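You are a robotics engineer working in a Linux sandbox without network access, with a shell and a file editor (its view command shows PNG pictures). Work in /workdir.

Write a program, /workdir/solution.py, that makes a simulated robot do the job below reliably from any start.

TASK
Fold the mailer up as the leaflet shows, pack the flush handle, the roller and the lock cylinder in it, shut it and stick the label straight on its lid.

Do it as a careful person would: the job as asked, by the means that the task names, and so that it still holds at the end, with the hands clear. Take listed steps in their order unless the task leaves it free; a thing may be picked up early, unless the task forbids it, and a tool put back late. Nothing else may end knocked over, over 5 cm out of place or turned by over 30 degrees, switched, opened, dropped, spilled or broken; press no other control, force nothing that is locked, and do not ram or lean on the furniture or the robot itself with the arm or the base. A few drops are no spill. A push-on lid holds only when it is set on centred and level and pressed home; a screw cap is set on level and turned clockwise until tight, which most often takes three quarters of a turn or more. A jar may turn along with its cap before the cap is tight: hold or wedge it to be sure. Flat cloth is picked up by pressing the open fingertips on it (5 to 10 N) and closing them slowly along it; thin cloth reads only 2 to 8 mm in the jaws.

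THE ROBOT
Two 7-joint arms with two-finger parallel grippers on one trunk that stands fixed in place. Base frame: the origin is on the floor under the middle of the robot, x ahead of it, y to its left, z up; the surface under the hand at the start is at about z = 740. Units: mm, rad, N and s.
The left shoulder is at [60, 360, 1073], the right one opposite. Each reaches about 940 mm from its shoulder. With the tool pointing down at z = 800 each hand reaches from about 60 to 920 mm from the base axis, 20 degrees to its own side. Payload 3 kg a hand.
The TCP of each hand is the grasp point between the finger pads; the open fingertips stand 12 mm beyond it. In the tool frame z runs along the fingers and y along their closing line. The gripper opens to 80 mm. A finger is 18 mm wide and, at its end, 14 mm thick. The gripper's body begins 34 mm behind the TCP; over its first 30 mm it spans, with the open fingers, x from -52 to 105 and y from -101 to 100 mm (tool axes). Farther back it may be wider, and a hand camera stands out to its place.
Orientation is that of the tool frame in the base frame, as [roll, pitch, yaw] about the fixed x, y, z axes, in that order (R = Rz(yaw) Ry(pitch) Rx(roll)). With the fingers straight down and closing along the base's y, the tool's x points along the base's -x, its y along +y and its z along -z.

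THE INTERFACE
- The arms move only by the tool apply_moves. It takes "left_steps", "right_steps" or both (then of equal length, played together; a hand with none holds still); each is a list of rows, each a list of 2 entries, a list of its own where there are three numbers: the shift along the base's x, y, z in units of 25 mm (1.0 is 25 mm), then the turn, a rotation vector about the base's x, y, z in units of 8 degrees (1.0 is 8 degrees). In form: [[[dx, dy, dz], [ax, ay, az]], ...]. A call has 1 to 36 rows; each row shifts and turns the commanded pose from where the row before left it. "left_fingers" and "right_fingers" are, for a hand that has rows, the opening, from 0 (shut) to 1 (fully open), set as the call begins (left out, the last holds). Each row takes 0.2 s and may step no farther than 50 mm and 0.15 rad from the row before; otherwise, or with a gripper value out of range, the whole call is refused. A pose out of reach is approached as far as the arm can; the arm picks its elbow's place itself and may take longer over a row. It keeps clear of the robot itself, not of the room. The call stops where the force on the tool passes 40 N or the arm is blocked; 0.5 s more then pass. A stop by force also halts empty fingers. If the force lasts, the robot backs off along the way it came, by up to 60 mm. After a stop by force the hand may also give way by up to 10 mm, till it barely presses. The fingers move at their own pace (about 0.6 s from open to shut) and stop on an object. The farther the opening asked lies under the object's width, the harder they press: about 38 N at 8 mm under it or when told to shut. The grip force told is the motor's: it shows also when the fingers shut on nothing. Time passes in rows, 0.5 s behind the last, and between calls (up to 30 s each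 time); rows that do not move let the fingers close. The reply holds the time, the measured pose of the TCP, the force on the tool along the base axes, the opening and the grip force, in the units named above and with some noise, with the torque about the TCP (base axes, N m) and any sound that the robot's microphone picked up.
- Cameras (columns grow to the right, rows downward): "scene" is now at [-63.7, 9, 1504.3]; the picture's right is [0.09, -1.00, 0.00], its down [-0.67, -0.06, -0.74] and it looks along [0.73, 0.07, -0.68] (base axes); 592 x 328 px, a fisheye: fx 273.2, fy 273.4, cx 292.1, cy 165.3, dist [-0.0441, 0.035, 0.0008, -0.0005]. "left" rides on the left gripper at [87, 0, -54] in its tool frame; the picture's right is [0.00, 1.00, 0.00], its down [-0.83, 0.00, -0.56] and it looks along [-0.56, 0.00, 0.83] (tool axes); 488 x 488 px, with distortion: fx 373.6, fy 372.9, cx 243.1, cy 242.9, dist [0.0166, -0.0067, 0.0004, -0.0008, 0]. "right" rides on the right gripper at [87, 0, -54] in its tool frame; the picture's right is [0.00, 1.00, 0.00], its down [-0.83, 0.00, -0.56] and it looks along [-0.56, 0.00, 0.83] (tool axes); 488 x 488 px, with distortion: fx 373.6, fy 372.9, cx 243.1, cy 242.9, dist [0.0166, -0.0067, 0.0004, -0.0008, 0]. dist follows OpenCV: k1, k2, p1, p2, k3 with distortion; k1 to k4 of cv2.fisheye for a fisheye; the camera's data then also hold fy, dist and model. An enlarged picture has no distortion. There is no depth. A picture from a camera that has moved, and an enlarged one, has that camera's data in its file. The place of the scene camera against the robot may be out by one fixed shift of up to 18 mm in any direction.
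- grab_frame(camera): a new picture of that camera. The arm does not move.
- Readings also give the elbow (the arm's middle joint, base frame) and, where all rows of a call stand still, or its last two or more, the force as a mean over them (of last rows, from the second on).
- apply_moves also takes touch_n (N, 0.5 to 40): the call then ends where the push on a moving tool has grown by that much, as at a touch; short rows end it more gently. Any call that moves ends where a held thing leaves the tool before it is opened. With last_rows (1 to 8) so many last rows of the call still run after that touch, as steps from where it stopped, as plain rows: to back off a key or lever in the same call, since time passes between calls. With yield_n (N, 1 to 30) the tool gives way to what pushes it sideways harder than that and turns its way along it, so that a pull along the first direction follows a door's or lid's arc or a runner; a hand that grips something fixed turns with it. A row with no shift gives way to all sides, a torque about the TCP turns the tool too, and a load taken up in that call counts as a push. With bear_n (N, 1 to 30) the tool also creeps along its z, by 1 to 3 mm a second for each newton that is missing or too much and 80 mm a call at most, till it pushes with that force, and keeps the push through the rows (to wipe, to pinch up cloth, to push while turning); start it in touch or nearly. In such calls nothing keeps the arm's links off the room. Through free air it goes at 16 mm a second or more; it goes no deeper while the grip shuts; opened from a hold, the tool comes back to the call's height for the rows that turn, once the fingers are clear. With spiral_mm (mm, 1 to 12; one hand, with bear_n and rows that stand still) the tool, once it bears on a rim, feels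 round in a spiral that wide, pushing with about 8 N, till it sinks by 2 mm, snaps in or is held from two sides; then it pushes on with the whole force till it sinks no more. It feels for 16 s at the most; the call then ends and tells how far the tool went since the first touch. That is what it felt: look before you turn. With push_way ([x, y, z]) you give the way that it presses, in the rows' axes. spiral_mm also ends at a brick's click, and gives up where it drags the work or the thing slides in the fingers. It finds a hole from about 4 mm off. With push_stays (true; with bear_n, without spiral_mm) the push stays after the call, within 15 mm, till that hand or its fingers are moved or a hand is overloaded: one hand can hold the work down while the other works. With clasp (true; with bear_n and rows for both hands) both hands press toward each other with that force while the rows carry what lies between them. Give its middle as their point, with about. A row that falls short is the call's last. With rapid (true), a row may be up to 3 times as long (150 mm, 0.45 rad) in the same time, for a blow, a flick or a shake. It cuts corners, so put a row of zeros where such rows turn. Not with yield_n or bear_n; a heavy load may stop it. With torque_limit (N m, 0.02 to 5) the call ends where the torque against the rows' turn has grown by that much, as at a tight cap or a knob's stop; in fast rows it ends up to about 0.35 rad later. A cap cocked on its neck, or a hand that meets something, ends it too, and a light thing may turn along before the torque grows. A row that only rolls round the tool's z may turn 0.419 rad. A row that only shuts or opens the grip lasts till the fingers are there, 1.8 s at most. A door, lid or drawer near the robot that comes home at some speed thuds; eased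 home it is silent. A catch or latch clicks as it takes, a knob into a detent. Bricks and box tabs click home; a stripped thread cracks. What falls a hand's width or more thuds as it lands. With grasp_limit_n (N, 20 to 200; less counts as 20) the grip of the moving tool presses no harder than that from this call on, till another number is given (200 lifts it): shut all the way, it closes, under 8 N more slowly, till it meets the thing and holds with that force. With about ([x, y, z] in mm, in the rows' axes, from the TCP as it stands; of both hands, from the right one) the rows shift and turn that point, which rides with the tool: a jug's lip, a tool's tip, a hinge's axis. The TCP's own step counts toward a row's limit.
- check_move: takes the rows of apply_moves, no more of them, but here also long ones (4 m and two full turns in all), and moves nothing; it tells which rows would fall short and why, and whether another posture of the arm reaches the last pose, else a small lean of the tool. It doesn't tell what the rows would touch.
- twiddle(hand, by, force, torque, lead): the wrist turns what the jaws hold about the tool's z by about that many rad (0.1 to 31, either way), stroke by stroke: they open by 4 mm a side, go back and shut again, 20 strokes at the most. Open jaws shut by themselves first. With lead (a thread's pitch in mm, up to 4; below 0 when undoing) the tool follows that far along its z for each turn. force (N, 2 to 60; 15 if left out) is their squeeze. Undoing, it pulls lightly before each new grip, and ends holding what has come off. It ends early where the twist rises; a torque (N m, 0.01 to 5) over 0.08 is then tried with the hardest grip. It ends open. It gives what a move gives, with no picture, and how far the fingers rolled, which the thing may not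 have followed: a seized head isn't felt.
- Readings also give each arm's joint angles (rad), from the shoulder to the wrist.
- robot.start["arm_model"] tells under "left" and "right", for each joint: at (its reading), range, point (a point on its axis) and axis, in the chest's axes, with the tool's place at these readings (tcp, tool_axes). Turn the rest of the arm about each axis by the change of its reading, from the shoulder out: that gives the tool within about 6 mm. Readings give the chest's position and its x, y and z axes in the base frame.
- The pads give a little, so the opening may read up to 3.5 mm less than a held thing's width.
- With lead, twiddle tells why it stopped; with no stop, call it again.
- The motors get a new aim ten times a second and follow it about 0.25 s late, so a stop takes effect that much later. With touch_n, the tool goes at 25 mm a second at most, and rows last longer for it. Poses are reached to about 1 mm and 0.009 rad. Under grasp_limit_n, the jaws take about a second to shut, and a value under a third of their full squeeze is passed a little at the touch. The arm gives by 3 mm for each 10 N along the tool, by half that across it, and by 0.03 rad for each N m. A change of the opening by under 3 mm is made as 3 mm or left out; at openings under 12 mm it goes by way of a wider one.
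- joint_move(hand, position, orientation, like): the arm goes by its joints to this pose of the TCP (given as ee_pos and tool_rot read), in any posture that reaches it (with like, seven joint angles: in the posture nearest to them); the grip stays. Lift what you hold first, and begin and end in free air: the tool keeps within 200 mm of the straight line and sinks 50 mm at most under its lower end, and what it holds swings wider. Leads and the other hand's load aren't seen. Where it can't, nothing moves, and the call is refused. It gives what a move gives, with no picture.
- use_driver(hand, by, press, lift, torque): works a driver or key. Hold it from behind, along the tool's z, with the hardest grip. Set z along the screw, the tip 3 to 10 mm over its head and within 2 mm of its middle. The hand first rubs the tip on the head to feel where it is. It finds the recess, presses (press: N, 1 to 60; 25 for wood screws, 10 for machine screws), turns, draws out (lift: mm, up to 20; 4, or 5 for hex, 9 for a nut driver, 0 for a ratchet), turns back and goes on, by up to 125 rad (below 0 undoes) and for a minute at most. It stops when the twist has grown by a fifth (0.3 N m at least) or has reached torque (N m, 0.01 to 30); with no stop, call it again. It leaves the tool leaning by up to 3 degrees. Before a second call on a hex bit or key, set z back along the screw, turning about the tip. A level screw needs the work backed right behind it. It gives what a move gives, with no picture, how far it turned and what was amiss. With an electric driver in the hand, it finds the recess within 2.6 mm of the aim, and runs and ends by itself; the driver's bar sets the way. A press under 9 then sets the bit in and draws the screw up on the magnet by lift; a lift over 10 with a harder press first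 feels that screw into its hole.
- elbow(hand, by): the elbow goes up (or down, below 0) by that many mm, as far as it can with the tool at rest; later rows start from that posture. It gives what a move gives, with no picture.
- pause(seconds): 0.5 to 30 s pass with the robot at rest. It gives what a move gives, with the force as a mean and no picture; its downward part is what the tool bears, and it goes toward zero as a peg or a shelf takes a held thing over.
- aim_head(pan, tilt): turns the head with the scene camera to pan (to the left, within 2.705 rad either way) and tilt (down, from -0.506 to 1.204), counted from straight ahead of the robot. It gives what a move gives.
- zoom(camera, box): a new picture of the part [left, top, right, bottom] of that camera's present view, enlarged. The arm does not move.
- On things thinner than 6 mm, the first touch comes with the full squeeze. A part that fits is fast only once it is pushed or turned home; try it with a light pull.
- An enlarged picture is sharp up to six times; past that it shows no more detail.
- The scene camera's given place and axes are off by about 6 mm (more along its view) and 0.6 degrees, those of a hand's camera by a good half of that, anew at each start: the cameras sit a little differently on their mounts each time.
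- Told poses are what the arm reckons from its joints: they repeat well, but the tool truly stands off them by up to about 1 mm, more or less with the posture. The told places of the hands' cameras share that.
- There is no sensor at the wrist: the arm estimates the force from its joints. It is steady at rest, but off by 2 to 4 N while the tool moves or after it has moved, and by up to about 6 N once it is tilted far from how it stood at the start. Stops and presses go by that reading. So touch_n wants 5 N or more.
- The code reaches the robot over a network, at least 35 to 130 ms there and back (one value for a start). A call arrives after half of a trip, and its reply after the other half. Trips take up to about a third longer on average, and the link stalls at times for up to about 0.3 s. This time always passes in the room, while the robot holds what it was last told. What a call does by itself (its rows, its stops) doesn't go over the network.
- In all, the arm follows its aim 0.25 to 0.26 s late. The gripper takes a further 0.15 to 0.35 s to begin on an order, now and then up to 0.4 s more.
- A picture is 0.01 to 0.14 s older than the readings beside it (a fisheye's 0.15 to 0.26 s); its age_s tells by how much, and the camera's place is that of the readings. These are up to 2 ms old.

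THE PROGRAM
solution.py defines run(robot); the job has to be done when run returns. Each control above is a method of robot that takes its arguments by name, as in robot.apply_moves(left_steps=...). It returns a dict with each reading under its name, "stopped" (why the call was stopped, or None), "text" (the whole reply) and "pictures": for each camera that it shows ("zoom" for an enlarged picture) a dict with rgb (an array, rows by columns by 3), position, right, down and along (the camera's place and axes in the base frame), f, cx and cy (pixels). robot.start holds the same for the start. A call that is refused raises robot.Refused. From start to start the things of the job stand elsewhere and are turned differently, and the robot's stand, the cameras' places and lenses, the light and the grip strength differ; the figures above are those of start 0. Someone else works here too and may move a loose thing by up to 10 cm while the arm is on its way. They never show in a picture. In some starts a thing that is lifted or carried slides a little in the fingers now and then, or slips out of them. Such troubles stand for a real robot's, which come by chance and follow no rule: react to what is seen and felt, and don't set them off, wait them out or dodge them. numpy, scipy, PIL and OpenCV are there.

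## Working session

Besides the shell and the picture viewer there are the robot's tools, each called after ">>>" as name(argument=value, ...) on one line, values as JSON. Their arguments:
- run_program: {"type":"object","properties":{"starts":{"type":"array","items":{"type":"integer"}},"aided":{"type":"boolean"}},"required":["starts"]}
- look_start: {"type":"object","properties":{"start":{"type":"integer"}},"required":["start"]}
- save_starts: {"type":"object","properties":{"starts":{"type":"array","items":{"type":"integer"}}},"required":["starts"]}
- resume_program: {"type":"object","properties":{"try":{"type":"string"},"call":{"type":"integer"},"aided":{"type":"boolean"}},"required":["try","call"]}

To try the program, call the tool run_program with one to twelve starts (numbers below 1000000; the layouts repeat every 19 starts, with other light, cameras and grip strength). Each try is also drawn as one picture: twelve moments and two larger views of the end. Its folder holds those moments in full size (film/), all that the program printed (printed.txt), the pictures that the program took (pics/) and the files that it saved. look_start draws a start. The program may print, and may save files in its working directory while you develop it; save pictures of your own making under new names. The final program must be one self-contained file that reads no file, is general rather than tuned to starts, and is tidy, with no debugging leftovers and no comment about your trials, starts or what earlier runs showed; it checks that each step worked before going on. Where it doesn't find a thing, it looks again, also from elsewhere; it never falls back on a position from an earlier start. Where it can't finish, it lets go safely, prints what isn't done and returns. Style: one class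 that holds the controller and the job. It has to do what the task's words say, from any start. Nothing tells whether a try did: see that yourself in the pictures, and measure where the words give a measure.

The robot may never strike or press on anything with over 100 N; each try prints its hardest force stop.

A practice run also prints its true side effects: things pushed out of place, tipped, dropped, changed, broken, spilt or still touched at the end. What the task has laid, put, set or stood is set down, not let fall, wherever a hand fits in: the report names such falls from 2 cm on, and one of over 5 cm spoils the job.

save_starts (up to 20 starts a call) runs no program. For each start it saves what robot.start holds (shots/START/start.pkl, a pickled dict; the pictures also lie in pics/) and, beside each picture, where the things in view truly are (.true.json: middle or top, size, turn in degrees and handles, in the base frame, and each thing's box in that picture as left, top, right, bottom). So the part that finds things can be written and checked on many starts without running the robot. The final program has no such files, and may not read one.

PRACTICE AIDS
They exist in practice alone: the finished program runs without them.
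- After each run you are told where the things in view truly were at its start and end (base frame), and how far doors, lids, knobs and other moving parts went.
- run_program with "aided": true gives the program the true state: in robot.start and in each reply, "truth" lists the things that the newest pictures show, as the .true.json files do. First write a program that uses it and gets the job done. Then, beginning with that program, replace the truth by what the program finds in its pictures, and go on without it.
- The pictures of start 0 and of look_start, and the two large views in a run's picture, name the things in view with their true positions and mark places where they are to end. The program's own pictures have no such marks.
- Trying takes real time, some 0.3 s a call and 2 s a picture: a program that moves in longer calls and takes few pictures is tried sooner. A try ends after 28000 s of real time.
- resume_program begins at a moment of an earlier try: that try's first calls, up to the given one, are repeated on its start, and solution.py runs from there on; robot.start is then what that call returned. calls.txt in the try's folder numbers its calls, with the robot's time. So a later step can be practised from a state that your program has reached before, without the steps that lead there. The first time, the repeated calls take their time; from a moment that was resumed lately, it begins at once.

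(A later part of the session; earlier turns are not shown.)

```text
truly, at the end (base frame, mm): mailer middle [414.0, 20.0, 742.0], turned -91.0 degrees; flush handle middle [603.0, 270.0, 748.0], turned 0.0 degrees; mailer inside top [418.0, 19.0, 743.0], turned -91.0 degrees; roller middle [702.0, 310.0, 748.0], turned -59.0 degrees; lock cylinder middle [485.0, 355.0, 747.0], turned 0.0 degrees; label middle [473.0, -422.0, 815.0], turned -61.0 degrees; mailer left front ear middle [331.0, 150.0, 742.0], turned to 0.1 degrees (shut 90.0, open 0.0); mailer left wall top middle [416.0, 190.0, 742.0], turned to 0.0 degrees (shut 90.0, open 0.0); mailer left inner wall middle [416.0, 223.0, 742.0], turned to 0.0 degrees (shut 90.0, open 0.0); mailer left outer wall middle [415.0, 158.0, 742.0], turned to -0.0 degrees (shut 90.0, open 0.0); mailer left back ear middle [500.0, 148.0, 742.0], turned to 0.0 degrees (shut 90.0, open 0.0); mailer front wall middle [328.0, 21.0, 742.0], turned to 0.0 degrees (shut 90.0, open 0.0); mailer back wall middle [500.0, 18.0, 742.0], turned to -0.0 degrees (shut 90.0, open 0.0); mailer left lid wing middle [586.0, 136.0, 742.0], turned to 0.0 degrees (shut 90.0, open 0.0); mailer lid middle [584.0, 17.0, 741.0], turned to 0.0 degrees (shut 90.0, open 0.0); mailer right front ear middle [327.0, -109.0, 742.0], turned to 0.0 degrees (shut 90.0, open 0.0)
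truly, parts that move: mailer right lid wing turns from 90 (shut) to 0 (open) degrees: 0 at the start, 0 to 0 on the way, 0 at the end; mailer tuck flap turns from 90 (shut) to 0 (open) degrees: -0 at the start, -0 to -0 on the way, -0 at the end; mailer lid turns from 90 (shut) to 0 (open) degrees: -0 at the start, -0 to -0 on the way, 0 at the end; mailer right back ear turns from 90 (shut) to 0 (open) degrees: 0 at the start, 0 to 1 on the way, 1 at the end; mailer back wall turns from 90 (shut) to 0 (open) degrees: -0 at the start, -0 to -0 on the way, -0 at the end; mailer left inner wall turns from 90 (shut) to 0 (open) degrees: 0 at the start, 0 to 0 on the way, 0 at the end; mailer left lid wing turns from 90 (shut) to 0 (open) degrees: 0 at the start, 0 to 0 on the way, 0 at the end; mailer left wall top turns from 90 (shut) to 0 (open) degrees: 0 at the start, 0 to 0 on the way, 0 at the end
Trouble in making room: a hand cannot get clear
Trouble in making room: a hand cannot get clear
Trouble in making room: a hand cannot get clear
Trouble in making room: a hand cannot get clear
Not done: making room, creasing the right inner wall, creasing the left inner wall, creasing the front wall, f

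start 6: the program ran to its end; ended at 510 s after 283 calls; force stops 0; side effects: none; picture: runs/090_start6/film.png
truly, at the start (base frame, mm): mailer middle [402.0, -124.0, 741.0], turned -78.0 degrees; flush handle middle [366.0, 139.0, 748.0], turned -1.0 degrees; mailer inside top [406.0, -124.0, 743.0], turned -78.0 degrees; roller middle [604.0, 125.0, 748.0], turned 54.0 degrees; lock cylinder middle [514.0, 182.0, 747.0], turned -84.0 degrees; label middle [478.0, -473.0, 815.0], turned -118.0 degrees; mailer left lid wing middle [545.0, 27.0, 741.0], turned to 0.0 degrees (shut 90.0, open 0.0); mailer right back ear middle [511.0, -234.0, 741.0], turned to 0.0 degrees (shut 90.0, open 0.0); mailer right wall top middle [437.0, -292.0, 741.0], turned to 0.0 degrees (shut 90.0, open 0.0); mailer right outer wall middle [430.0, -259.0, 741.0], turned to 0.0 degrees (shut 90.0, open 0.0); mailer right inner wall middle [444.0, -323.0, 741.0], turned to 0.0 degrees (shut 90.0, open 0.0); mailer right lid wing middle [594.0, -205.0, 741.0], turned to 0.0 degrees (shut 90.0, open 0.0); mailer right front ear middle [346.0, -269.0, 741.0], turned to -0.0 degrees (shut 90.0, open 0.0); mailer left back ear middle [458.0, 20.0, 741.0], turned to 0.0 degrees (shut 90.0, open 0.0); label feeder middle [512.0, -491.0, 777.0], turned -118.0 degrees; mailer tuck flap middle [648.0, -72.0, 741.0], turned to -0.0 degrees (shut 90.0, open 0.0)
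truly, at the end (base frame, mm): mailer middle [415.0, -30.0, 742.0], turned -89.0 degrees; flush handle middle [718.0, 223.0, 748.0], turned 120.0 degrees; mailer inside top [419.0, -30.0, 743.0], turned -89.0 degrees; roller middle [653.0, 176.0, 748.0], turned -59.0 degrees; lock cylinder middle [517.0, 235.0, 747.0], turned 0.0 degrees; label middle [478.0, -473.0, 815.0], turned -118.0 degrees; label feeder middle [512.0, -491.0, 777.0], turned -118.0 degrees; folded blue work t-shirt middle [508.0, 480.0, 769.0], turned -89.0 degrees; folded blue work t-shirt middle [503.0, 482.0, 749.0], turned -91.0 degrees; mailer right inner wall middle [417.0, -204.0, 772.0], turned to 83.7 degrees (shut 90.0, open 0.0); mailer left inner wall middle [412.0, 149.0, 771.0], turned to 73.8 degrees (shut 90.0, open 0.0); mailer right wall top middle [417.0, -201.0, 742.0], turned to 6.5 degrees (shut 90.0, open 0.0); mailer left wall top middle [412.0, 141.0, 742.0], turned to 6.1 degrees (shut 90.0, open 0.0); mailer right outer wall middle [417.0, -168.0, 742.0], turned to 0.3 degrees (shut 90.0, open 0.0); mailer right back ear middle [501.0, -135.0, 766.0], turned to 87.8 degrees (shut 90.0, open 0.0); mailer right front ear middle [353.0, -161.0, 769.0], turned to 0.2 degrees (shut 90.0, open 0.0)
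truly, parts that move: mailer left lid wing turns from 90 (shut) to 0 (open) degrees: 0 at the start, 0 to 0.4 on the way, 0.3 at the end; mailer right back ear turns from 90 (shut) to 0 (open) degrees: 0 at the start, 0 to 148.1 on the way, 87.8 at the end; mailer right wall top turns from 90 (shut) to 0 (open) degrees: 0 at the start, 0 to 21 on the way, 6.5 at the end; mailer right outer wall turns from 90 (shut) to 0 (open) degrees: 0 at the start, -0.2 to 1.7 on the way, 0.3 at the end; mailer right inner wall turns from 90 (shut) to 0 (open) degrees: 0 at the start, 0 to 154.3 on the way, 83.7 at the end; mailer right lid wing turns from 90 (shut) to 0 (open) degrees: 0 at the start, 0 to 0.8 on the way, 0.8 at the end; mailer right front ear turns from 90 (shut) to 0 (open) degrees: -0 at the start, -0 to 0.2 on the way, 0.2 at the end; mailer left back ear turns from 90 (shut) to 0 (open) degrees: 0 at the start, 0 to 146.2 on the way, 86.5 at the end
Trouble in folding the right back ear: not folded far enough: right back ear
Trouble in folding the right front ear: a hand fell short of its way
Trouble in folding the right front ear: a hand fell short of its way
Trouble in folding the right front ear: a hand fell short of its way
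Trouble in folding the right front ear: a hand fell short of its way
Not done: folding the right front ear, folding the left front ear, rolling up the right side, rolling up the l

start 7: the program ran to its end; ended at 487 s after 275 calls; force stops 1, the hardest at 40 N; side effects: none; picture: runs/090_start7/film.png
truly, at the start (base frame, mm): mailer middle [569.0, 109.0, 741.0], turned 162.0 degrees; flush handle middle [752.0, 292.0, 748.0], turned -169.0 degrees; mailer inside top [568.0, 105.0, 743.0], turned 162.0 degrees; roller middle [483.0, 333.0, 748.0], turned -113.0 degrees; lock cylinder middle [568.0, 284.0, 747.0], turned -60.0 degrees; label middle [602.0, -318.0, 815.0], turned -97.0 degrees; mailer lid middle [516.0, -53.0, 741.0], turned to -0.0 degrees (shut 90.0, open 0.0); mailer tuck flap middle [490.0, -129.0, 741.0], turned to -0.0 degrees (shut 90.0, open 0.0); mailer right lid wing middle [403.0, -16.0, 741.0], turned to 0.0 degrees (shut 90.0, open 0.0); mailer right front ear middle [472.0, 230.0, 741.0], turned to -0.0 degrees (shut 90.0, open 0.0); mailer back wall middle [542.0, 27.0, 741.0], turned to -0.0 degrees (shut 90.0, open 0.0); mailer left lid wing middle [628.0, -91.0, 741.0], turned to 0.0 degrees (shut 90.0, open 0.0); mailer right back ear middle [419.0, 70.0, 741.0], turned to 0.0 degrees (shut 90.0, open 0.0); mailer right wall top middle [407.0, 163.0, 741.0], turned to -0.0 degrees (shut 90.0, open 0.0); mailer right inner wall middle [376.0, 173.0, 741.0], turned to -0.0 degrees (shut 90.0, open 0.0); mailer left back ear middle [666.0, -12.0, 741.0], turned to 0.0 degrees (shut 90.0, open 0.0)
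truly, at the end (base frame, mm): mailer middle [463.0, 25.0, 742.0], turned -90.0 degrees; flush handle middle [752.0, 292.0, 748.0], turned -169.0 degrees; mailer inside top [467.0, 25.0, 743.0], turned -90.0 degrees; roller middle [455.0, 369.0, 748.0], turned 180.0 degrees; lock cylinder middle [596.0, 337.0, 747.0], turned -150.0 degrees; label middle [602.0, -318.0, 815.0], turned -97.0 degrees; label feeder middle [640.0, -323.0, 777.0], turned -97.0 degrees; louvre slat middle [491.0, -595.0, 764.0], turned -90.0 degrees; louvre slat middle [461.0, -595.0, 764.0], turned -90.0 degrees; louvre slat middle [521.0, -595.0, 764.0], turned -90.0 degrees; louvre slat middle [431.0, -595.0, 764.0], turned -90.0 degrees; louvre slat middle [551.0, -595.0, 764.0], turned -90.0 degrees; mailer left inner wall middle [461.0, 204.0, 771.0], turned to 73.8 degrees (shut 90.0, open 0.0); louvre slat middle [581.0, -595.0, 764.0], turned -90.0 degrees; folded blue work t-shirt middle [608.0, 630.0, 769.0], turned -89.0 degrees; louvre slat middle [611.0, -595.0, 764.0], turned -90.0 degrees
truly, parts that move: mailer lid turns from 90 (shut) to 0 (open) degrees: -0 at the start, -0 to 0.1 on the way, 0 at the end; mailer tuck flap turns from 90 (shut) to 0 (open) degrees: -0 at the start, -0 to -0 on the way, 0 at the end; mailer right lid wing turns from 90 (shut) to 0 (open) degrees: 0 at the start, 0 to 0.7 on the way, 0.7 at the end; mailer right front ear turns from 90 (shut) to 0 (open) degrees: -0 at the start, -0 to 0.1 on the way, 0 at the end; mailer back wall turns from 90 (shut) to 0 (open) degrees: -0 at the start, -0 to 0.1 on the way, -0 at the end; mailer left lid wing turns from 90 (shut) to 0 (open) degrees: 0 at the start, 0 to 0.4 on the way, 0.4 at the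 end; mailer right back ear turns from 90 (shut) to 0 (open) degrees: 0 at the start, 0 to 145.9 on the way, 86.6 at the end; mailer right wall top turns from 90 (shut) to 0 (open) degrees: -0 at the start, -0 to 19.3 on the way, 5.6 at the end
Trouble in folding the right back ear: stopped in row 11 (right hand): the force on the tool passed its limit 
Trouble in folding the right front ear: stopped in row 16 (right hand): the arm was blocked (arm near the robo
Trouble in folding the right front ear: stopped in row 16 (right hand): the arm was blocked (arm near the robo
Trouble in folding the right front ear: stopped in row 13 (right hand): the arm was blocked (arm near the robo
Trouble in folding the right front ear: stopped in row 13 (right hand): the arm was blocked (arm near the robo
Not done: folding the right front ear, folding the left front ear, rolling up the right side, rolling up the l

start 8: the program ran to its end; ended at 1081 s after 557 calls; force stops 0; side effects: none; picture: runs/090_start8/film.png
truly, at the start (base frame, mm): mailer middle [393.0, -132.0, 741.0], turned -101.0 degrees; flush handle middle [630.0, 128.0, 748.0], turned -118.0 degrees; mailer inside top [397.0, -133.0, 743.0], turned -101.0 degrees; roller middle [360.0, 135.0, 748.0], turned 61.0 degrees; lock cylinder middle [544.0, 58.0, 747.0], turned -77.0 degrees; label middle [609.0, -498.0, 815.0], turned -80.0 degrees; mailer right lid wing middle [538.0, -282.0, 741.0], turned to 0.0 degrees (shut 90.0, open 0.0); mailer right back ear middle [451.0, -276.0, 741.0], turned to 0.0 degrees (shut 90.0, open 0.0); mailer left lid wing middle [585.0, -50.0, 741.0], turned to 0.0 degrees (shut 90.0, open 0.0); label feeder middle [646.0, -491.0, 777.0], turned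 -80.0 degrees; mailer right wall top middle [360.0, -300.0, 741.0], turned to 0.0 degrees (shut 90.0, open 0.0); mailer right outer wall middle [366.0, -267.0, 741.0], turned to 0.0 degrees (shut 90.0, open 0.0); mailer right inner wall middle [353.0, -331.0, 741.0], turned to 0.0 degrees (shut 90.0, open 0.0); mailer lid middle [560.0, -166.0, 741.0], turned to -0.0 degrees (shut 90.0, open 0.0); mailer left back ear middle [502.0, -22.0, 741.0], turned to 0.0 degrees (shut 90.0, open 0.0); mailer back wall middle [478.0, -149.0, 741.0], turned to -0.0 degrees (shut 90.0, open 0.0)
truly, at the end (base frame, mm): mailer middle [453.0, -43.0, 741.0], turned -92.0 degrees; flush handle middle [462.0, -12.0, 751.0], turned 89.0 degrees; mailer inside top [457.0, -43.0, 743.0], turned -92.0 degrees; roller middle [321.0, 120.0, 748.0], turned 61.0 degrees; lock cylinder middle [557.0, 251.0, 747.0], turned 0.0 degrees; label middle [609.0, -498.0, 815.0], turned -80.0 degrees; folded blue work t-shirt middle [508.0, 480.0, 769.0], turned -89.0 degrees; folded blue work t-shirt middle [503.0, 482.0, 749.0], turned -91.0 degrees; label feeder middle [646.0, -491.0, 777.0], turned -80.0 degrees; mailer right lid wing middle [539.0, -143.0, 851.0], turned to 89.8 degrees (shut 90.0, open 0.0); mailer right wall top middle [450.0, -148.0, 801.0], turned to 82.4 degrees (shut 90.0, open 0.0); mailer right outer wall middle [450.0, -152.0, 771.0], turned to 89.6 degrees (shut 90.0, open 0.0); mailer right back ear middle [481.0, -149.0, 770.0], turned to 89.5 degrees (shut 90.0, open 0.0); mailer right inner wall middle [450.0, -145.0, 772.0], turned to 96.8 degrees (shut 90.0, open 0.0); mailer right front ear middle [418.0, -147.0, 770.0], turned to 89.5 degrees (shut 90.0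, open 0.0); louvre slat middle [481.0, -745.0, 764.0], turned -90.0 degrees
truly, parts that move: mailer right lid wing turns from 90 (shut) to 0 (open) degrees: 0 at the start, 0 to 151.2 on the way, 89.8 at the end; mailer right back ear turns from 90 (shut) to 0 (open) degrees: 0 at the start, 0 to 148.2 on the way, 89.5 at the end; mailer left lid wing turns from 90 (shut) to 0 (open) degrees: 0 at the start, -6.4 to 153.3 on the way, 91.2 at the end; mailer right wall top turns from 90 (shut) to 0 (open) degrees: 0 at the start, 0 to 84.5 on the way, 82.4 at the end; mailer right outer wall turns from 90 (shut) to 0 (open) degrees: 0 at the start, -1.4 to 90.5 on the way, 89.6 at the end; mailer right inner wall turns from 90 (shut) to 0 (open) degrees: 0 at the start, 0 to 154.2 on the way, 96.8 at the end; mailer lid turns from 90 (shut) to 0 (open) degrees: -0 at the start, -89.4 to -0 on the way, -54.2 at the end; mailer left back ear turns from 90 (shut) to 0 (open) degrees: 0 at the start, 0 to 145.4 on the way, 89.5 at the end
Trouble in folding the right back ear: not folded far enough: right back ear
Trouble in folding the right front ear: stopped in row 16 (right hand): the arm was blocked (arm near the robo
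Trouble in packing the flush handle: the flush handle is not in the tray
Trouble in packing the flush handle: the flush handle could not be taken
Trouble in packing the flush handle: the flush handle could not be taken
Trouble in packing the flush handle: the flush handle could not be taken
Not done: packing the flush handle, packing the roller, packing the lock cylinder, raising the lid, shutting t

start 9: the program ran to its end; ended at 557 s after 305 calls; force stops 0; side effects: none; picture: runs/090_start9/film.png
truly, at the start (base frame, mm): mailer middle [395.0, -151.0, 741.0], turned -77.0 degrees; flush handle middle [588.0, 89.0, 748.0], turned 38.0 degrees; mailer inside top [399.0, -150.0, 743.0], turned -77.0 degrees; roller middle [361.0, 120.0, 748.0], turned 20.0 degrees; lock cylinder middle [462.0, 160.0, 747.0], turned -110.0 degrees; label middle [399.0, -534.0, 815.0], turned -117.0 degrees; mailer right outer wall middle [426.0, -285.0, 741.0], turned to -0.0 degrees (shut 90.0, open 0.0); mailer right wall top middle [433.0, -317.0, 741.0], turned to 0.0 degrees (shut 90.0, open 0.0); mailer right inner wall middle [440.0, -349.0, 741.0], turned to 0.0 degrees (shut 90.0, open 0.0); mailer right back ear middle [506.0, -258.0, 741.0], turned to 0.0 degrees (shut 90.0, open 0.0); mailer right front ear middle [341.0, -296.0, 741.0], turned to -0.0 degrees (shut 90.0, open 0.0); mailer back wall middle [479.0, -131.0, 741.0], turned to -0.0 degrees (shut 90.0, open 0.0); mailer right lid wing middle [588.0, -228.0, 741.0], turned to 0.0 degrees (shut 90.0, open 0.0); mailer front wall middle [311.0, -170.0, 741.0], turned to 0.0 degrees (shut 90.0, open 0.0); mailer lid middle [561.0, -113.0, 741.0], turned to -0.0 degrees (shut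 90.0, open 0.0); label feeder middle [433.0, -551.0, 777.0], turned -117.0 degrees
truly, at the end (base frame, mm): mailer middle [421.0, -65.0, 742.0], turned -91.0 degrees; flush handle middle [670.0, 157.0, 748.0], turned -61.0 degrees; mailer inside top [425.0, -65.0, 743.0], turned -91.0 degrees; roller middle [273.0, 85.0, 748.0], turned 62.0 degrees; lock cylinder middle [748.0, 197.0, 747.0], turned -1.0 degrees; label middle [399.0, -534.0, 815.0], turned -117.0 degrees; folded blue work t-shirt middle [458.0, 430.0, 769.0], turned -89.0 degrees; label feeder middle [433.0, -551.0, 777.0], turned -117.0 degrees; folded blue work t-shirt middle [453.0, 432.0, 749.0], turned -91.0 degrees; mailer right inner wall middle [416.0, -240.0, 772.0], turned to 83.3 degrees (shut 90.0, open 0.0); mailer right wall top middle [416.0, -236.0, 742.0], turned to 5.8 degrees (shut 90.0, open 0.0); mailer left inner wall middle [425.0, 114.0, 771.0], turned to 73.8 degrees (shut 90.0, open 0.0); mailer right outer wall middle [417.0, -203.0, 742.0], turned to 0.3 degrees (shut 90.0, open 0.0); mailer right back ear middle [503.0, -173.0, 766.0], turned to 87.4 degrees (shut 90.0, open 0.0); mailer right front ear middle [353.0, -193.0, 769.0], turned to 0.0 degrees (shut 90.0, open 0.0); mailer right lid wing middle [589.0, -188.0, 742.0], turned to 0.6 degrees (shut 90.0, open 0.0)
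truly, parts that move: mailer right outer wall turns from 90 (shut) to 0 (open) degrees: -0 at the start, -0.5 to 1.8 on the way, 0.3 at the end; mailer right wall top turns from 90 (shut) to 0 (open) degrees: 0 at the start, 0 to 19.4 on the way, 5.8 at the end; mailer right inner wall turns from 90 (shut) to 0 (open) degrees: 0 at the start, 0 to 154.3 on the way, 83.3 at the end; mailer right back ear turns from 90 (shut) to 0 (open) degrees: 0 at the start, 0 to 147.7 on the way, 87.4 at the end; mailer right front ear turns from 90 (shut) to 0 (open) degrees: -0 at the start, -0 to -0 on the way, 0 at the end; mailer back wall turns from 90 (shut) to 0 (open) degrees: -0 at the start, -0.1 to -0 on the way, -0 at the end; mailer right lid wing turns from 90 (shut) to 0 (open) degrees: 0 at the start, 0 to 0.7 on the way, 0.6 at the end; mailer front wall turns from 90 (shut) to 0 (open) degrees: 0 at the start, 0 to 125.8 on the way, 74.3 at the end
Trouble in folding the right back ear: not folded far enough: right back ear
Trouble in folding the right back ear: not folded far enough: right back ear
Trouble in folding the right front ear: a hand fell short of its way
Trouble in folding the right front ear: a hand fell short of its way
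Trouble in folding the right front ear: a hand fell short of its way
Trouble in folding the right front ear: a hand fell short of its way
Not done: folding the right front ear, folding the left front ear, rolling up the right side, rolling up the l

start 10: the program ran to its end; ended at 237 s after 140 calls; force stops 4, the hardest at 40 N; side effects: none; picture: runs/090_start10/film.png
truly, at the start (base frame, mm): mailer middle [531.0, -124.0, 741.0], turned -86.0 degrees; flush handle middle [750.0, 133.0, 748.0], turned 94.0 degrees; mailer inside top [535.0, -124.0, 743.0], turned -86.0 degrees; roller middle [375.0, 151.0, 748.0], turned 123.0 degrees; lock cylinder middle [467.0, 181.0, 747.0], turned -46.0 degrees; label middle [656.0, -441.0, 815.0], turned -95.0 degrees; mailer right outer wall middle [541.0, -262.0, 741.0], turned to -0.0 degrees (shut 90.0, open 0.0); mailer right front ear middle [456.0, -259.0, 741.0], turned to -0.0 degrees (shut 90.0, open 0.0); mailer right wall top middle [543.0, -295.0, 741.0], turned to 0.0 degrees (shut 90.0, open 0.0); mailer front wall middle [446.0, -130.0, 741.0], turned to 0.0 degrees (shut 90.0, open 0.0); mailer right inner wall middle [545.0, -327.0, 741.0], turned to 0.0 degrees (shut 90.0, open 0.0); mailer right back ear middle [625.0, -248.0, 741.0], turned to 0.0 degrees (shut 90.0, open 0.0); mailer back wall middle [617.0, -118.0, 741.0], turned to -0.0 degrees (shut 90.0, open 0.0); mailer right lid wing middle [710.0, -231.0, 741.0], turned to 0.0 degrees (shut 90.0, open 0.0); mailer lid middle [701.0, -113.0, 741.0], turned to -0.0 degrees (shut 90.0, open 0.0); mailer left front ear middle [438.0, 0.0, 741.0], turned to -0.0 degrees (shut 90.0, open 0.0)
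truly, at the end (base frame, mm): mailer middle [533.0, -129.0, 742.0], turned -86.0 degrees; flush handle middle [750.0, 133.0, 748.0], turned 94.0 degrees; mailer inside top [537.0, -128.0, 743.0], turned -86.0 degrees; roller middle [373.0, 194.0, 748.0], turned 60.0 degrees; lock cylinder middle [568.0, 248.0, 747.0], turned 0.0 degrees; label middle [656.0, -441.0, 815.0], turned -95.0 degrees; folded blue work t-shirt middle [558.0, 480.0, 769.0], turned -89.0 degrees; folded blue work t-shirt middle [553.0, 482.0, 749.0], turned -91.0 degrees; louvre slat middle [471.0, -745.0, 764.0], turned -90.0 degrees; louvre slat middle [501.0, -745.0, 764.0], turned -90.0 degrees; louvre slat middle [441.0, -745.0, 764.0], turned -90.0 degrees; label feeder middle [694.0, -445.0, 777.0], turned -95.0 degrees; louvre slat middle [531.0, -745.0, 764.0], turned -90.0 degrees; louvre slat middle [411.0, -745.0, 764.0], turned -90.0 degrees; mailer right inner wall middle [546.0, -302.0, 772.0], turned to 82.0 degrees (shut 90.0, open 0.0); louvre slat middle [561.0, -745.0, 764.0], turned -90.0 degrees
truly, parts that move: mailer right outer wall turns from 90 (shut) to 0 (open) degrees: -0 at the start, -0 to 1.5 on the way, 0 at the end; mailer right front ear turns from 90 (shut) to 0 (open) degrees: -0 at the start, -0 to -0 on the way, 0 at the end; mailer right wall top turns from 90 (shut) to 0 (open) degrees: 0 at the start, 0 to 20.5 on the way, 8 at the end; mailer front wall turns from 90 (shut) to 0 (open) degrees: 0 at the start, 0 to 0 on the way, 0 at the end; mailer right inner wall turns from 90 (shut) to 0 (open) degrees: 0 at the start, 0 to 154.3 on the way, 82 at the end; mailer right back ear turns from 90 (shut) to 0 (open) degrees: 0 at the start, 0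 to 0 on the way, 0 at the end; mailer back wall turns from 90 (shut) to 0 (open) degrees: -0 at the start, -0 to -0 on the way, -0 at the end; mailer right lid wing turns from 90 (shut) to 0 (open) degrees: 0 at the start, 0 to 0 on the way, 0 at the end
Trouble in creasing the front wall: stopped in row 2 (right hand): the force on the tool passed its limit at 4
Trouble in creasing the front wall: stopped in row 2 (right hand): the force on the tool passed its limit at 4
Trouble in creasing the front wall: stopped in row 3 (right hand): the force on the tool passed its limit at 4
Trouble in creasing the front wall: stopped in row 3 (right hand): the force on the tool passed its limit at 4
Not done: creasing the front wall, folding the right back ear, folding the left back ear, raising the front wa

start 11: the program ran to its end; ended at 543 s after 301 calls; force stops 0; side effects: none; picture: runs/090_start11/film.png
truly, at the start (base frame, mm): mailer middle [307.0, -61.0, 741.0], turned -88.0 degrees; flush handle middle [575.0, 85.0, 748.0], turned -46.0 degrees; mailer inside top [311.0, -61.0, 743.0], turned -88.0 degrees; roller middle [379.0, 183.0, 748.0], turned -93.0 degrees; lock cylinder middle [470.0, 156.0, 747.0], turned -72.0 degrees; label middle [414.0, -530.0, 815.0], turned -71.0 degrees; mailer right lid wing middle [482.0, -175.0, 741.0], turned to 0.0 degrees (shut 90.0, open 0.0); mailer right back ear middle [395.0, -188.0, 741.0], turned to 0.0 degrees (shut 90.0, open 0.0); mailer right wall top middle [312.0, -231.0, 741.0], turned to 0.0 degrees (shut 90.0, open 0.0); mailer right inner wall middle [313.0, -264.0, 741.0], turned to 0.0 degrees (shut 90.0, open 0.0); mailer right outer wall middle [311.0, -199.0,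 741.0], turned to 0.0 degrees (shut 90.0, open 0.0); mailer left lid wing middle [475.0, 63.0, 741.0], turned to 0.0 degrees (shut 90.0, open 0.0); mailer lid middle [478.0, -56.0, 741.0], turned to -0.0 degrees (shut 90.0, open 0.0); mailer tuck flap middle [558.0, -54.0, 741.0], turned to -0.0 degrees (shut 90.0, open 0.0); mailer back wall middle [393.0, -58.0, 741.0], turned to -0.0 degrees (shut 90.0, open 0.0); mailer left back ear middle [388.0, 71.0, 741.0], turned to 0.0 degrees (shut 90.0, open 0.0)
truly, at the end (base frame, mm): mailer middle [440.0, -24.0, 742.0], turned -91.0 degrees; flush handle middle [691.0, 185.0, 748.0], turned 119.0 degrees; mailer inside top [444.0, -25.0, 743.0], turned -91.0 degrees; roller middle [746.0, 200.0, 748.0], turned -58.0 degrees; lock cylinder middle [548.0, 245.0, 747.0], turned -1.0 degrees; label middle [414.0, -530.0, 815.0], turned -71.0 degrees; label feeder middle [450.0, -518.0, 777.0], turned -71.0 degrees; folded blue work t-shirt middle [458.0, 480.0, 769.0], turned -89.0 degrees; folded blue work t-shirt middle [453.0, 482.0, 749.0], turned -91.0 degrees; mailer right inner wall middle [436.0, -198.0, 772.0], turned to 85.1 degrees (shut 90.0, open 0.0); mailer left inner wall middle [445.0, 155.0, 771.0], turned to 73.8 degrees (shut 90.0, open 0.0); mailer right wall top middle [436.0, -195.0, 742.0], turned to 6.1 degrees (shut 90.0, open 0.0); mailer left wall top middle [445.0, 146.0, 742.0], turned to 6.0 degrees (shut 90.0, open 0.0); mailer right outer wall middle [437.0, -162.0, 742.0], turned to 0.4 degrees (shut 90.0, open 0.0); mailer right front ear middle [373.0, -153.0, 769.0], turned to 0.1 degrees (shut 90.0, open 0.0); mailer right back ear middle [522.0, -133.0, 766.0], turned to 87.2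 degrees (shut 90.0, open 0.0)
truly, parts that move: mailer right lid wing turns from 90 (shut) to 0 (open) degrees: 0 at the start, 0 to 0.6 on the way, 0.6 at the end; mailer right back ear turns from 90 (shut) to 0 (open) degrees: 0 at the start, 0 to 147.3 on the way, 87.2 at the end; mailer right wall top turns from 90 (shut) to 0 (open) degrees: 0 at the start, 0 to 20.1 on the way, 6.1 at the end; mailer right inner wall turns from 90 (shut) to 0 (open) degrees: 0 at the start, 0 to 154.3 on the way, 85.1 at the end; mailer right outer wall turns from 90 (shut) to 0 (open) degrees: 0 at the start, -0.5 to 1.7 on the way, 0.4 at the end; mailer left lid wing turns from 90 (shut) to 0 (open) degrees: 0 at the start, 0 to 0.5 on the way, 0.4 at the end; mailer lid turns from 90 (shut) to 0 (open) degrees: -0 at the start, -0 to 0.1 on the way, 0 at the end; mailer tuck flap turns from 90 (shut) to 0 (open) degrees: -0 at the start, -0 to -0 on the way, -0 at the end
Trouble in folding the right back ear: not folded far enough: right back ear
Trouble in folding the right back ear: not folded far enough: right back ear
Trouble in folding the right front ear: a hand fell short of its way
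Trouble in folding the right front ear: a hand fell short of its way
Trouble in folding the right front ear: a hand fell short of its way
Trouble in folding the right front ear: a hand fell short of its way
Not done: folding the right front ear, folding the left front ear, rolling up the right side, rolling up the l
```

```bash
cd /workdir && for s in 0 1 3 5; do echo "=== $s"; cut -c1-260 runs/090_start$s/log.txt | head -50; done
```

```text
=== 0
00 finding the blank @0 t=0 cpu=0
  [20] look 0.95 moved[-0.5  0.2 -0.1] err[0.2 0.1 0.1]  
01 making room @20 t=27 cpu=2
  [21] label 75.0 [ 359.8 -403.4  262.7] ([359.0, -407.0, 815.0], -96.0, 0, 'rel 16') mine 14.6
  edge 228.0 start [ 426.2  -70.9 -111.9] stage [392.  40. -90.] work [432. -20. -90.] 8
  [25] aside flush handle [553.  185.2 176.3] [548. 280. 150.]
  [39] aside lock cylinder [406.9 245.1  95.5] [608. 355.   0.]
  [41] posture left 0 off 0.01
  [42] suit left 0.53 True [407. 245. 857.] suit:1981 < travel:532 < pick:1229 < set_aside:1264
  [46] locate lock cylinder [407.2 245.1  96.7] changed inf err [ 5.2 -2.9] 2
  [47] suit left 0.53 True [407. 245. 857.] suit:1981 < travel:532 < pick:1229 < set_aside:1264
  [49] locate lock cylinder [397.6 246.9  94.2] changed 10 err [-4.4 -1.1] -1
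  [53] locate lock cylinder [406.7 246.8  94.8] changed inf err [ 4.7 -1.2] -0
  [54] suit left 0.53 True [407. 247. 857.] suit:1981 < travel:532 < pick:1229 < set_aside:1264
  [67] aside roller [312.3 230.3  57.1] [708. 325.  60.]
  [69] posture left 1 off 0.02
  [70] unreachable left: row 7, 8, 9 (row 7: the arm would meet the robot's body; short by 56.0 mm and 0.0 rad; another posture of the 
  [71] posture left 3 off 0.02
  [72] unreachable left: row 7, 8, 9 (row 7: the arm would meet the robot's body; short by 55.0 mm and 0.0 rad; another posture of the 
  [73] posture left 2 off 0.05
  [74] unreachable left: row 7, 8, 9 (row 7: the arm would meet the robot's body; short by 58.0 mm and 0.0 rad; another posture of the 
  [75] posture left 1 off 0.02
  [76] unreachable left: row 7, 8, 9 (row 7: the arm would meet the robot's body; short by 56.0 mm and 0.0 rad; another posture of the 
  [76] suit left 0.65 False [312. 230. 857.] suit:1981 < travel:532 < pick:1229 < set_aside:1264
  [77] ease left 0.07 [-1.9  0.4  2.1  3.  -0.9  0.5 -1.1] travel:533 < pick:1229 < set_aside:1264 < set_aside:2052
  [78] locate roller [308.3 229.8  59. ] changed 4 err [ 4.3 -2.2] -0
  [79] ! left hand out of reach, approached as far as the arm can: row 2 (row 2: the arm would meet the robot's body; short by 20.0 mm and 0.017 rad) pick:1232 < set_aside:1264 < set_aside:2052 < clear_way:1199
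  [79] raised at pick:1232 < set_aside:1264 < set_aside:2052 < clear_way:1199
Trouble in making room: a hand fell short of its way
  [81] STOP stopped in row 2 (left hand): the arm was blocked (arm near the robot's body); the command @ get_clear:1880
        l p[-236. -222.   78.] e[-0.4 -1.   1.1] F[-1. -2.  1.] o38.9 q[-1.6  0.2  1.8  3.  -0.8  0.2 -1.1]
  [81] ease left 0.03 [-1.6  0.2  1.8  3.  -0.8  0.2 -1.1] get_clear:1880
  [82] STOP stopped in row 1 (left hand): the arm was blocked (arm near the robot's body); the command @ park:541 < get_clear:1881
        l p[-235. -222.   78.] e[ 0.6  0.  -0.1] F[-0. -2.  1.] o38.9 q[-1.6  0.1  1.8  3.  -0.8  0.2 -1.1]
  [82] ! left hand out of reach, approached as far as the arm can: row 1 (row 1: the arm would meet the robot's body; short by 7.0 mm and 0.0 rad) park:541 < get_clear:1881
  [82] ease left 0.03 [-1.6  0.1  1.8  3.  -0.8  0.2 -1.1] park:541 < get_clear:1881
Trouble in making room: a hand cannot get clear
  [84] STOP stopped in row 1 (left hand): the arm was blocked (arm near the robot's body); the command @ get_clear:1880
        l p[-235. -222.   78.] e[-0.1 -0.1  0. ] F[-0. -2.  1.] o38.9 q[-1.6  0.1  1.8  3.  -0.8  0.2 -1.1]
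  [84] ease left 0.03 [-1.6  0.1  1.8  3.  -0.8  0.2 -1.1] get_clear:1880
  [85] STOP stopped in row 1 (left hand): the arm was blocked (arm near the robot's body); the command @ park:541 < get_clear:1881
        l p[-235. -222.   78.] e[0. 0. 0.] F[-0. -2.  1.] o38.9 q[-1.6  0.1  1.8  3.  -0.8  0.2 -1.1]
  [85] ease left 0.03 [-1.6  0.1  1.8  3.  -0.8  0.2 -1.1] park:541 < get_clear:1881
Trouble in making room: a hand cannot get clear
  [87] STOP stopped in row 1 (left hand): the arm was blocked (arm near the robot's body); the command @ get_clear:1880
        l p[-235. -222.   78.] e[0. 0. 0.] F[-0. -2.  1.] o38.9 q[-1.6  0.1  1.8  3.  -0.8  0.2 -1.1]
  [87] ease left 0.03 [-1.6  0.1  1.8  3.  -0.8  0.2 -1.1] get_clear:1880
  [88] STOP stopped in row 1 (left hand): the arm was blocked (arm near the robot's body); the command @ park:541 < get_clear:1881
        l p[-235. -222.   78.] e[0. 0. 0.] F[-0. -2.  1.] o38.9 q[-1.6  0.1  1.8  3.  -0.8  0.2 -1.1]
  [88] ease left 0.03 [-1.6  0.1  1.8  3.  -0.8  0.2 -1.1] park:541 < get_clear:1881
=== 1
00 finding the blank @0 t=0 cpu=0
  [20] look 0.93 moved[-1.   0.3  0.3] err[ 1.  -0.6 -0.3]  
01 making room @20 t=28 cpu=1
  [21] label 75.0 [ 480.7 -368.4  277.6] ([480.0, -371.0, 815.0], -82.0, 0, 'rel -30') mine -30.1
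  edge 228.0 start [397.  -66.6 -52.3] stage [412.  20. -90.] work [412.  20. -90.] 13
  [25] aside lock cylinder [362.5 150.1  79.8] [508. 305.  90.]
  [26] posture left 1 off 0.02
  [42] look 0.92 moved[-1.   0.6  0.3] err[ 1.1 -0.7 -0.3]  
  cages 13 [(12, {'left': ((-1, -1), 180), 'right': ((1, 1), 270)}), (9, {'left': ((-1, -1), 180), 'right': ((1, 1), 270)})]
  [43] posture left 1 off 0.02
  [45] posture right 0 off 0.04
  [46] suit right 0.60 True [ 563. -155.  812.] suit:1981 < <genexpr>:1313 < slide_blank:1313 < make_room:1090
  [49] posture right 0 off 0.04
  [50] suit right 0.60 True [ 563. -155.  812.] suit:1981 < travel:532 < approach:1036 < slide_blank:1317
  [59] ! left hand out of reach, approached as far as the arm can: row 1 (row 1: the arm would meet the robot's body; short by 39.0 mm and 0.0 rad) park:541 < slide_blank:1326 < make_room:1090
  [59] raised at park:544 < slide_blank:1326 < make_room:1090
Trouble in making room: a hand cannot get clear
  [61] ! left hand out of reach, approached as far as the arm can: row 1 (row 1: the arm would meet the robot's body; short by 12.0 mm and 0.0 rad) get_clear:1880
  [63] ! left hand out of reach, approached as far as the arm can: row 1 (row 1: the arm would meet the robot's body; short by 39.0 mm and 0.0 rad) park:541 < get_clear:1881
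Trouble in making room: a hand cannot get clear
  [65] ! left hand out of reach, approached as far as the arm can: row 1 (row 1: the arm would meet the robot's body; short by 12.0 mm and 0.0 rad) get_clear:1880
  [66] ease right 0.24 [ 0.8 -0.1 -0.3  2.4 -0.   0.8  2. ] get_clear:1880
  [67] ! left hand out of reach, approached as far as the arm can: row 1 (row 1: the arm would meet the robot's body; short by 39.0 mm and 0.0 rad) park:541 < get_clear:1881
  [67] ease right 0.25 [ 0.8 -0.1 -0.3  2.4 -0.   0.8  2. ] park:541 < get_clear:1881
Trouble in making room: a hand cannot get clear
  [69] ! left hand out of reach, approached as far as the arm can: row 1 (row 1: the arm would meet the robot's body; short by 12.0 mm and 0.0 rad) get_clear:1880
  [70] ease right 0.04 [ 0.8 -0.2 -0.3  2.4 -0.1  0.9  2.1] get_clear:1880
  [71] ! left hand out of reach, approached as far as the arm can: row 1 (row 1: the arm would meet the robot's body; short by 39.0 mm and 0.0 rad) park:541 < get_clear:1881
  [71] ease right 0.05 [ 0.8 -0.2 -0.3  2.4 -0.1  0.9  2.1] park:541 < get_clear:1881
Trouble in making room: a hand cannot get clear
  [73] ! left hand out of reach, approached as far as the arm can: row 1 (row 1: the arm would meet the robot's body; short by 12.0 mm and 0.0 rad) get_clear:1880
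  [74] ease right -0.03 [ 0.7 -0.2 -0.3  2.3 -0.1  1.1  2.1] get_clear:1880
  [75] ! left hand out of reach, approached as far as the arm can: row 1 (row 1: the arm would meet the robot's body; short by 39.0 mm and 0.0 rad) park:541 < get_clear:1881
  [75] ease right -0.03 [ 0.7 -0.2 -0.3  2.3 -0.1  1.1  2.1] park:541 < get_clear:1881
Not done: making room, creasing the right inner wall, creasing the left inner wall, creasing the front wall, folding the right back ear, folding the left back ear, raising the front wall, folding the right front ear, folding the left front ear, rolling up the 
end @75 t=98
=== 3
00 finding the blank @0 t=0 cpu=0
  [20] look 0.93 moved[-0.5  0.6  0.3] err[ 0.8 -0.5 -0.2]  
01 making room @20 t=27 cpu=1
  [21] label 75.0 None ([354.0, -407.0, 815.0], -86.0, 0, 'rel 141') 
  [24] label 75.0 [ 355.5 -406.6  273.9] ([354.0, -407.0, 815.0], -86.0, 0, 'rel 141') mine 141.1
  edge 276.0 start [476.8 -72.5 132.8] stage [470. -20. 290.] work [470. -20. -90.] 39
  [29] aside flush handle [444.8 301.6  34.9] [656. 295.  90.]
  [44] aside roller [336.  259.1  95.2] [736. 325.  90.]
  [46] posture left 3 off 0.01
  [47] unreachable left: row 7, 8 (row 7: joint 4 at its end (1 is at the shoulder); short by 54.0 mm and 0.0 rad; another posture of t
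  [48] unreachable left: row 7, 8 (row 7: joint 4 at its end (1 is at the shoulder); short by 54.0 mm and 0.0 rad; another posture of t
  [49] posture left 0 off 0.01
  [50] suit left -0.17 True [336. 259. 857.] suit:1981 < travel:532 < pick:1229 < set_aside:1264
  [51] ease left 0.04 [ 0.9 -0.3 -0.7  3.  -0.6  0.4 -0.8] travel:533 < pick:1229 < set_aside:1264 < set_aside:2052
  [52] locate roller [332.  260.9  96.5] changed 4 err [-3.  -4.1] 0
  [53] ! left hand out of reach, approached as far as the arm can: row 2 (row 2: joint 4 at its end (1 is at the shoulder); short by 15.0 mm and 0.0 rad) pick:1232 < set_aside:1264 < set_aside:2052 < clear_way:1199
  [53] raised at pick:1232 < set_aside:1264 < set_aside:2052 < clear_way:1199
Trouble in making room: a hand fell short of its way
  [55] ease left 0.16 [ 1.1 -0.5 -1.   3.  -0.8  0.6 -0.6] get_clear:1880
  [57] look 0.90 moved[-0.8  0.5  0.2] err[ 0.9 -0.7 -0.2]  
  [58] label 75.0 None ([354.0, -407.0, 815.0], -86.0, 0, 'rel 141') 
  [61] label 75.0 [ 355.2 -406.8  273.9] ([354.0, -407.0, 815.0], -86.0, 0, 'rel 141') mine 141.1
  edge 276.0 start [476.9 -72.7 132.8] stage [470. -20. 290.] work [470. -20. -90.] 39
  [66] aside roller [336.  259.1  95.7] [736. 325.  90.]
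  [67] posture left 3 off 0.03
  [68] suit left 0.58 True [336. 259. 857.] suit:1981 < travel:532 < pick:1229 < set_aside:1264
  [69] ease left 0.36 [-1.9  0.4  2.   3.  -0.9  0.5 -0.5] travel:533 < pick:1229 < set_aside:1264 < set_aside:2052
  [70] locate roller [332.  261.6  96.4] changed 5 err [-3.  -3.4] 0
  [71] ! left hand out of reach, approached as far as the arm can: row 2 (row 2: joint 4 at its end (1 is at the shoulder); short by 10.0 mm and 0.0 rad) pick:1232 < set_aside:1264 < set_aside:2052 < clear_way:1199
  [71] raised at pick:1232 < set_aside:1264 < set_aside:2052 < clear_way:1199
Trouble in making room: a hand fell short of its way
  [73] ! left hand out of reach, approached as far as the arm can: row 1 (row 1: joint 4 at its end (1 is at the shoulder); short by 11.0 mm and 0.0 rad) get_clear:1880
  [73] ease left 0.05 [-1.3  0.   1.5  3.  -0.4  0.1 -0.8] get_clear:1880
  [75] look 0.88 moved[-0.9  0.7  0.2] err[ 0.9 -0.7 -0.2]  
  [76] label 75.0 None ([354.0, -407.0, 815.0], -86.0, 0, 'rel 141') 
  [79] label 75.0 [ 355.1 -406.9  273.9] ([354.0, -407.0, 815.0], -86.0, 0, 'rel 141') mine 141.1
  edge 276.0 start [476.9 -72.7 132.8] stage [470. -20. 290.] work [470. -20. -90.] 39
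  [84] aside roller [335.9 259.1  95.6] [736. 325.  90.]
  [85] posture left 3 off 0.02
  [86] unreachable left: row 7, 8 (row 7: joint 4 at its end (1 is at the shoulder); short by 54.0 mm and 0.0 rad; another posture of t
  [87] unreachable left: row 7, 8 (row 7: joint 4 at its end (1 is at the shoulder); short by 54.0 mm and 0.0 rad; another posture of t
  [88] posture left 0 off 0.00
  [89] suit left -0.17 True [336. 259. 857.] suit:1981 < travel:532 < pick:1229 < set_aside:1264
  [90] ease left 0.05 [ 0.9 -0.3 -0.8  3.  -0.6  0.4 -0.8] travel:533 < pick:1229 < set_aside:1264 < set_aside:2052
  [92] ! left hand out of reach, approached as far as the arm can: row 2 (row 2: joint 4 at its end (1 is at the shoulder); short by 15.0 mm and 0.0 rad) pick:1232 < set_aside:1264 < set_aside:2052 < clear_way:1199
  [92] raised at pick:1232 < set_aside:1264 < set_aside:2052 < clear_way:1199
Trouble in making room: a hand fell short of its way
  [94] ease left 0.18 [ 1.1 -0.5 -1.   3.  -0.8  0.6 -0.6] get_clear:1880
  [96] look 0.90 moved[-0.9  0.7  0.2] err[ 0.8 -0.6 -0.2]  
  [97] label 75.0 None ([354.0, -407.0, 815.0], -86.0, 0, 'rel 141') 
=== 5
00 finding the blank @0 t=0 cpu=1
  [20] look 0.87 moved[-0.3  0.9  0. ] err[ 0.2 -0.8 -0.1]  
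01 making room @20 t=27 cpu=2
  [21] label 75.0 [ 475.  -419.5  299.9] ([473.0, -422.0, 815.0], -61.0, 0, 'rel 48') mine 49.0
  edge 224.0 start [ 345.2  -52.8 -109.1] stage [418.  20. -90.] work [458.   0. -90.] 7
  [25] aside flush handle [591.  178.  175.8] [604. 270.   0.]
  [39] aside roller [424.3 230.2 153.3] [704. 315. 120.]
  [41] posture left 1 off 0.02
  [55] aside lock cylinder [318.7 221.3  59.7] [484. 360.   0.]
  [57] posture left 5 off 0.05
  [58] suit left 0.26 True [319. 221. 857.] suit:1981 < travel:532 < pick:1229 < set_aside:1264
  [73] look 0.87 moved[-0.2  0.8  0.1] err[ 0.2 -0.6 -0.1]  
  cages 7 [(6, {'left': ((-1, -1), 0), 'right': ((1, 1), 0)}), (3, {'left': ((-1, -1), 0), 'right': ((1, 1), 0)})]
  [74] posture left 2 off 0.05
  [76] posture right 2 off 0.05
  [81] ease right 0.21 [-1.   0.1  1.2  2.9 -0.7  0.2  1.2] travel:533 < approach:1036 < slide_blank:1317 < make_room:1090
  [83] ease right 0.44 [-0.4  0.4  0.5  2.8 -1.3  0.2  1.7] slide_blank:1318 < make_room:1090
  [89] ! left hand out of reach, approached as far as the arm can: row 1 (row 1: the arm would meet the robot's body; short by 11.0 mm and 0.0 rad) park:541 < slide_blank:1326 < make_room:1090
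  [89] raised at park:544 < slide_blank:1326 < make_room:1090
Trouble in making room: a hand cannot get clear
  [91] ! left hand out of reach, approached as far as the arm can: row 1 (row 1: the arm would meet the robot's body; short by 12.0 mm and 0.0 rad) get_clear:1880
  [93] ! left hand out of reach, approached as far as the arm can: row 1 (row 1: the arm would meet the robot's body; short by 11.0 mm and 0.0 rad) park:541 < get_clear:1881
Trouble in making room: a hand cannot get clear
  [95] ! left hand out of reach, approached as far as the arm can: row 1 (row 1: the arm would meet the robot's body; short by 12.0 mm and 0.0 rad) get_clear:1880
  [97] ! left hand out of reach, approached as far as the arm can: row 1 (row 1: the arm would meet the robot's body; short by 11.0 mm and 0.0 rad) park:541 < get_clear:1881
Trouble in making room: a hand cannot get clear
  [99] ! left hand out of reach, approached as far as the arm can: row 1 (row 1: the arm would meet the robot's body; short by 12.0 mm and 0.0 rad) get_clear:1880
  [101] ! left hand out of reach, approached as far as the arm can: row 1 (row 1: the arm would meet the robot's body; short by 11.0 mm and 0.0 rad) park:541 < get_clear:1881
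Trouble in making room: a hand cannot get clear
  [103] ! left hand out of reach, approached as far as the arm can: row 1 (row 1: the arm would meet the robot's body; short by 12.0 mm and 0.0 rad) get_clear:1880
  [105] ! left hand out of reach, approached as far as the arm can: row 1 (row 1: the arm would meet the robot's body; short by 11.0 mm and 0.0 rad) park:541 < get_clear:1881
Not done: making room, creasing the right inner wall, creasing the left inner wall, creasing the front wall, folding the right back ear, folding the left back ear, raising the front wall, folding the right front ear, folding the left front ear, rolling up the 
end @105 t=153
```

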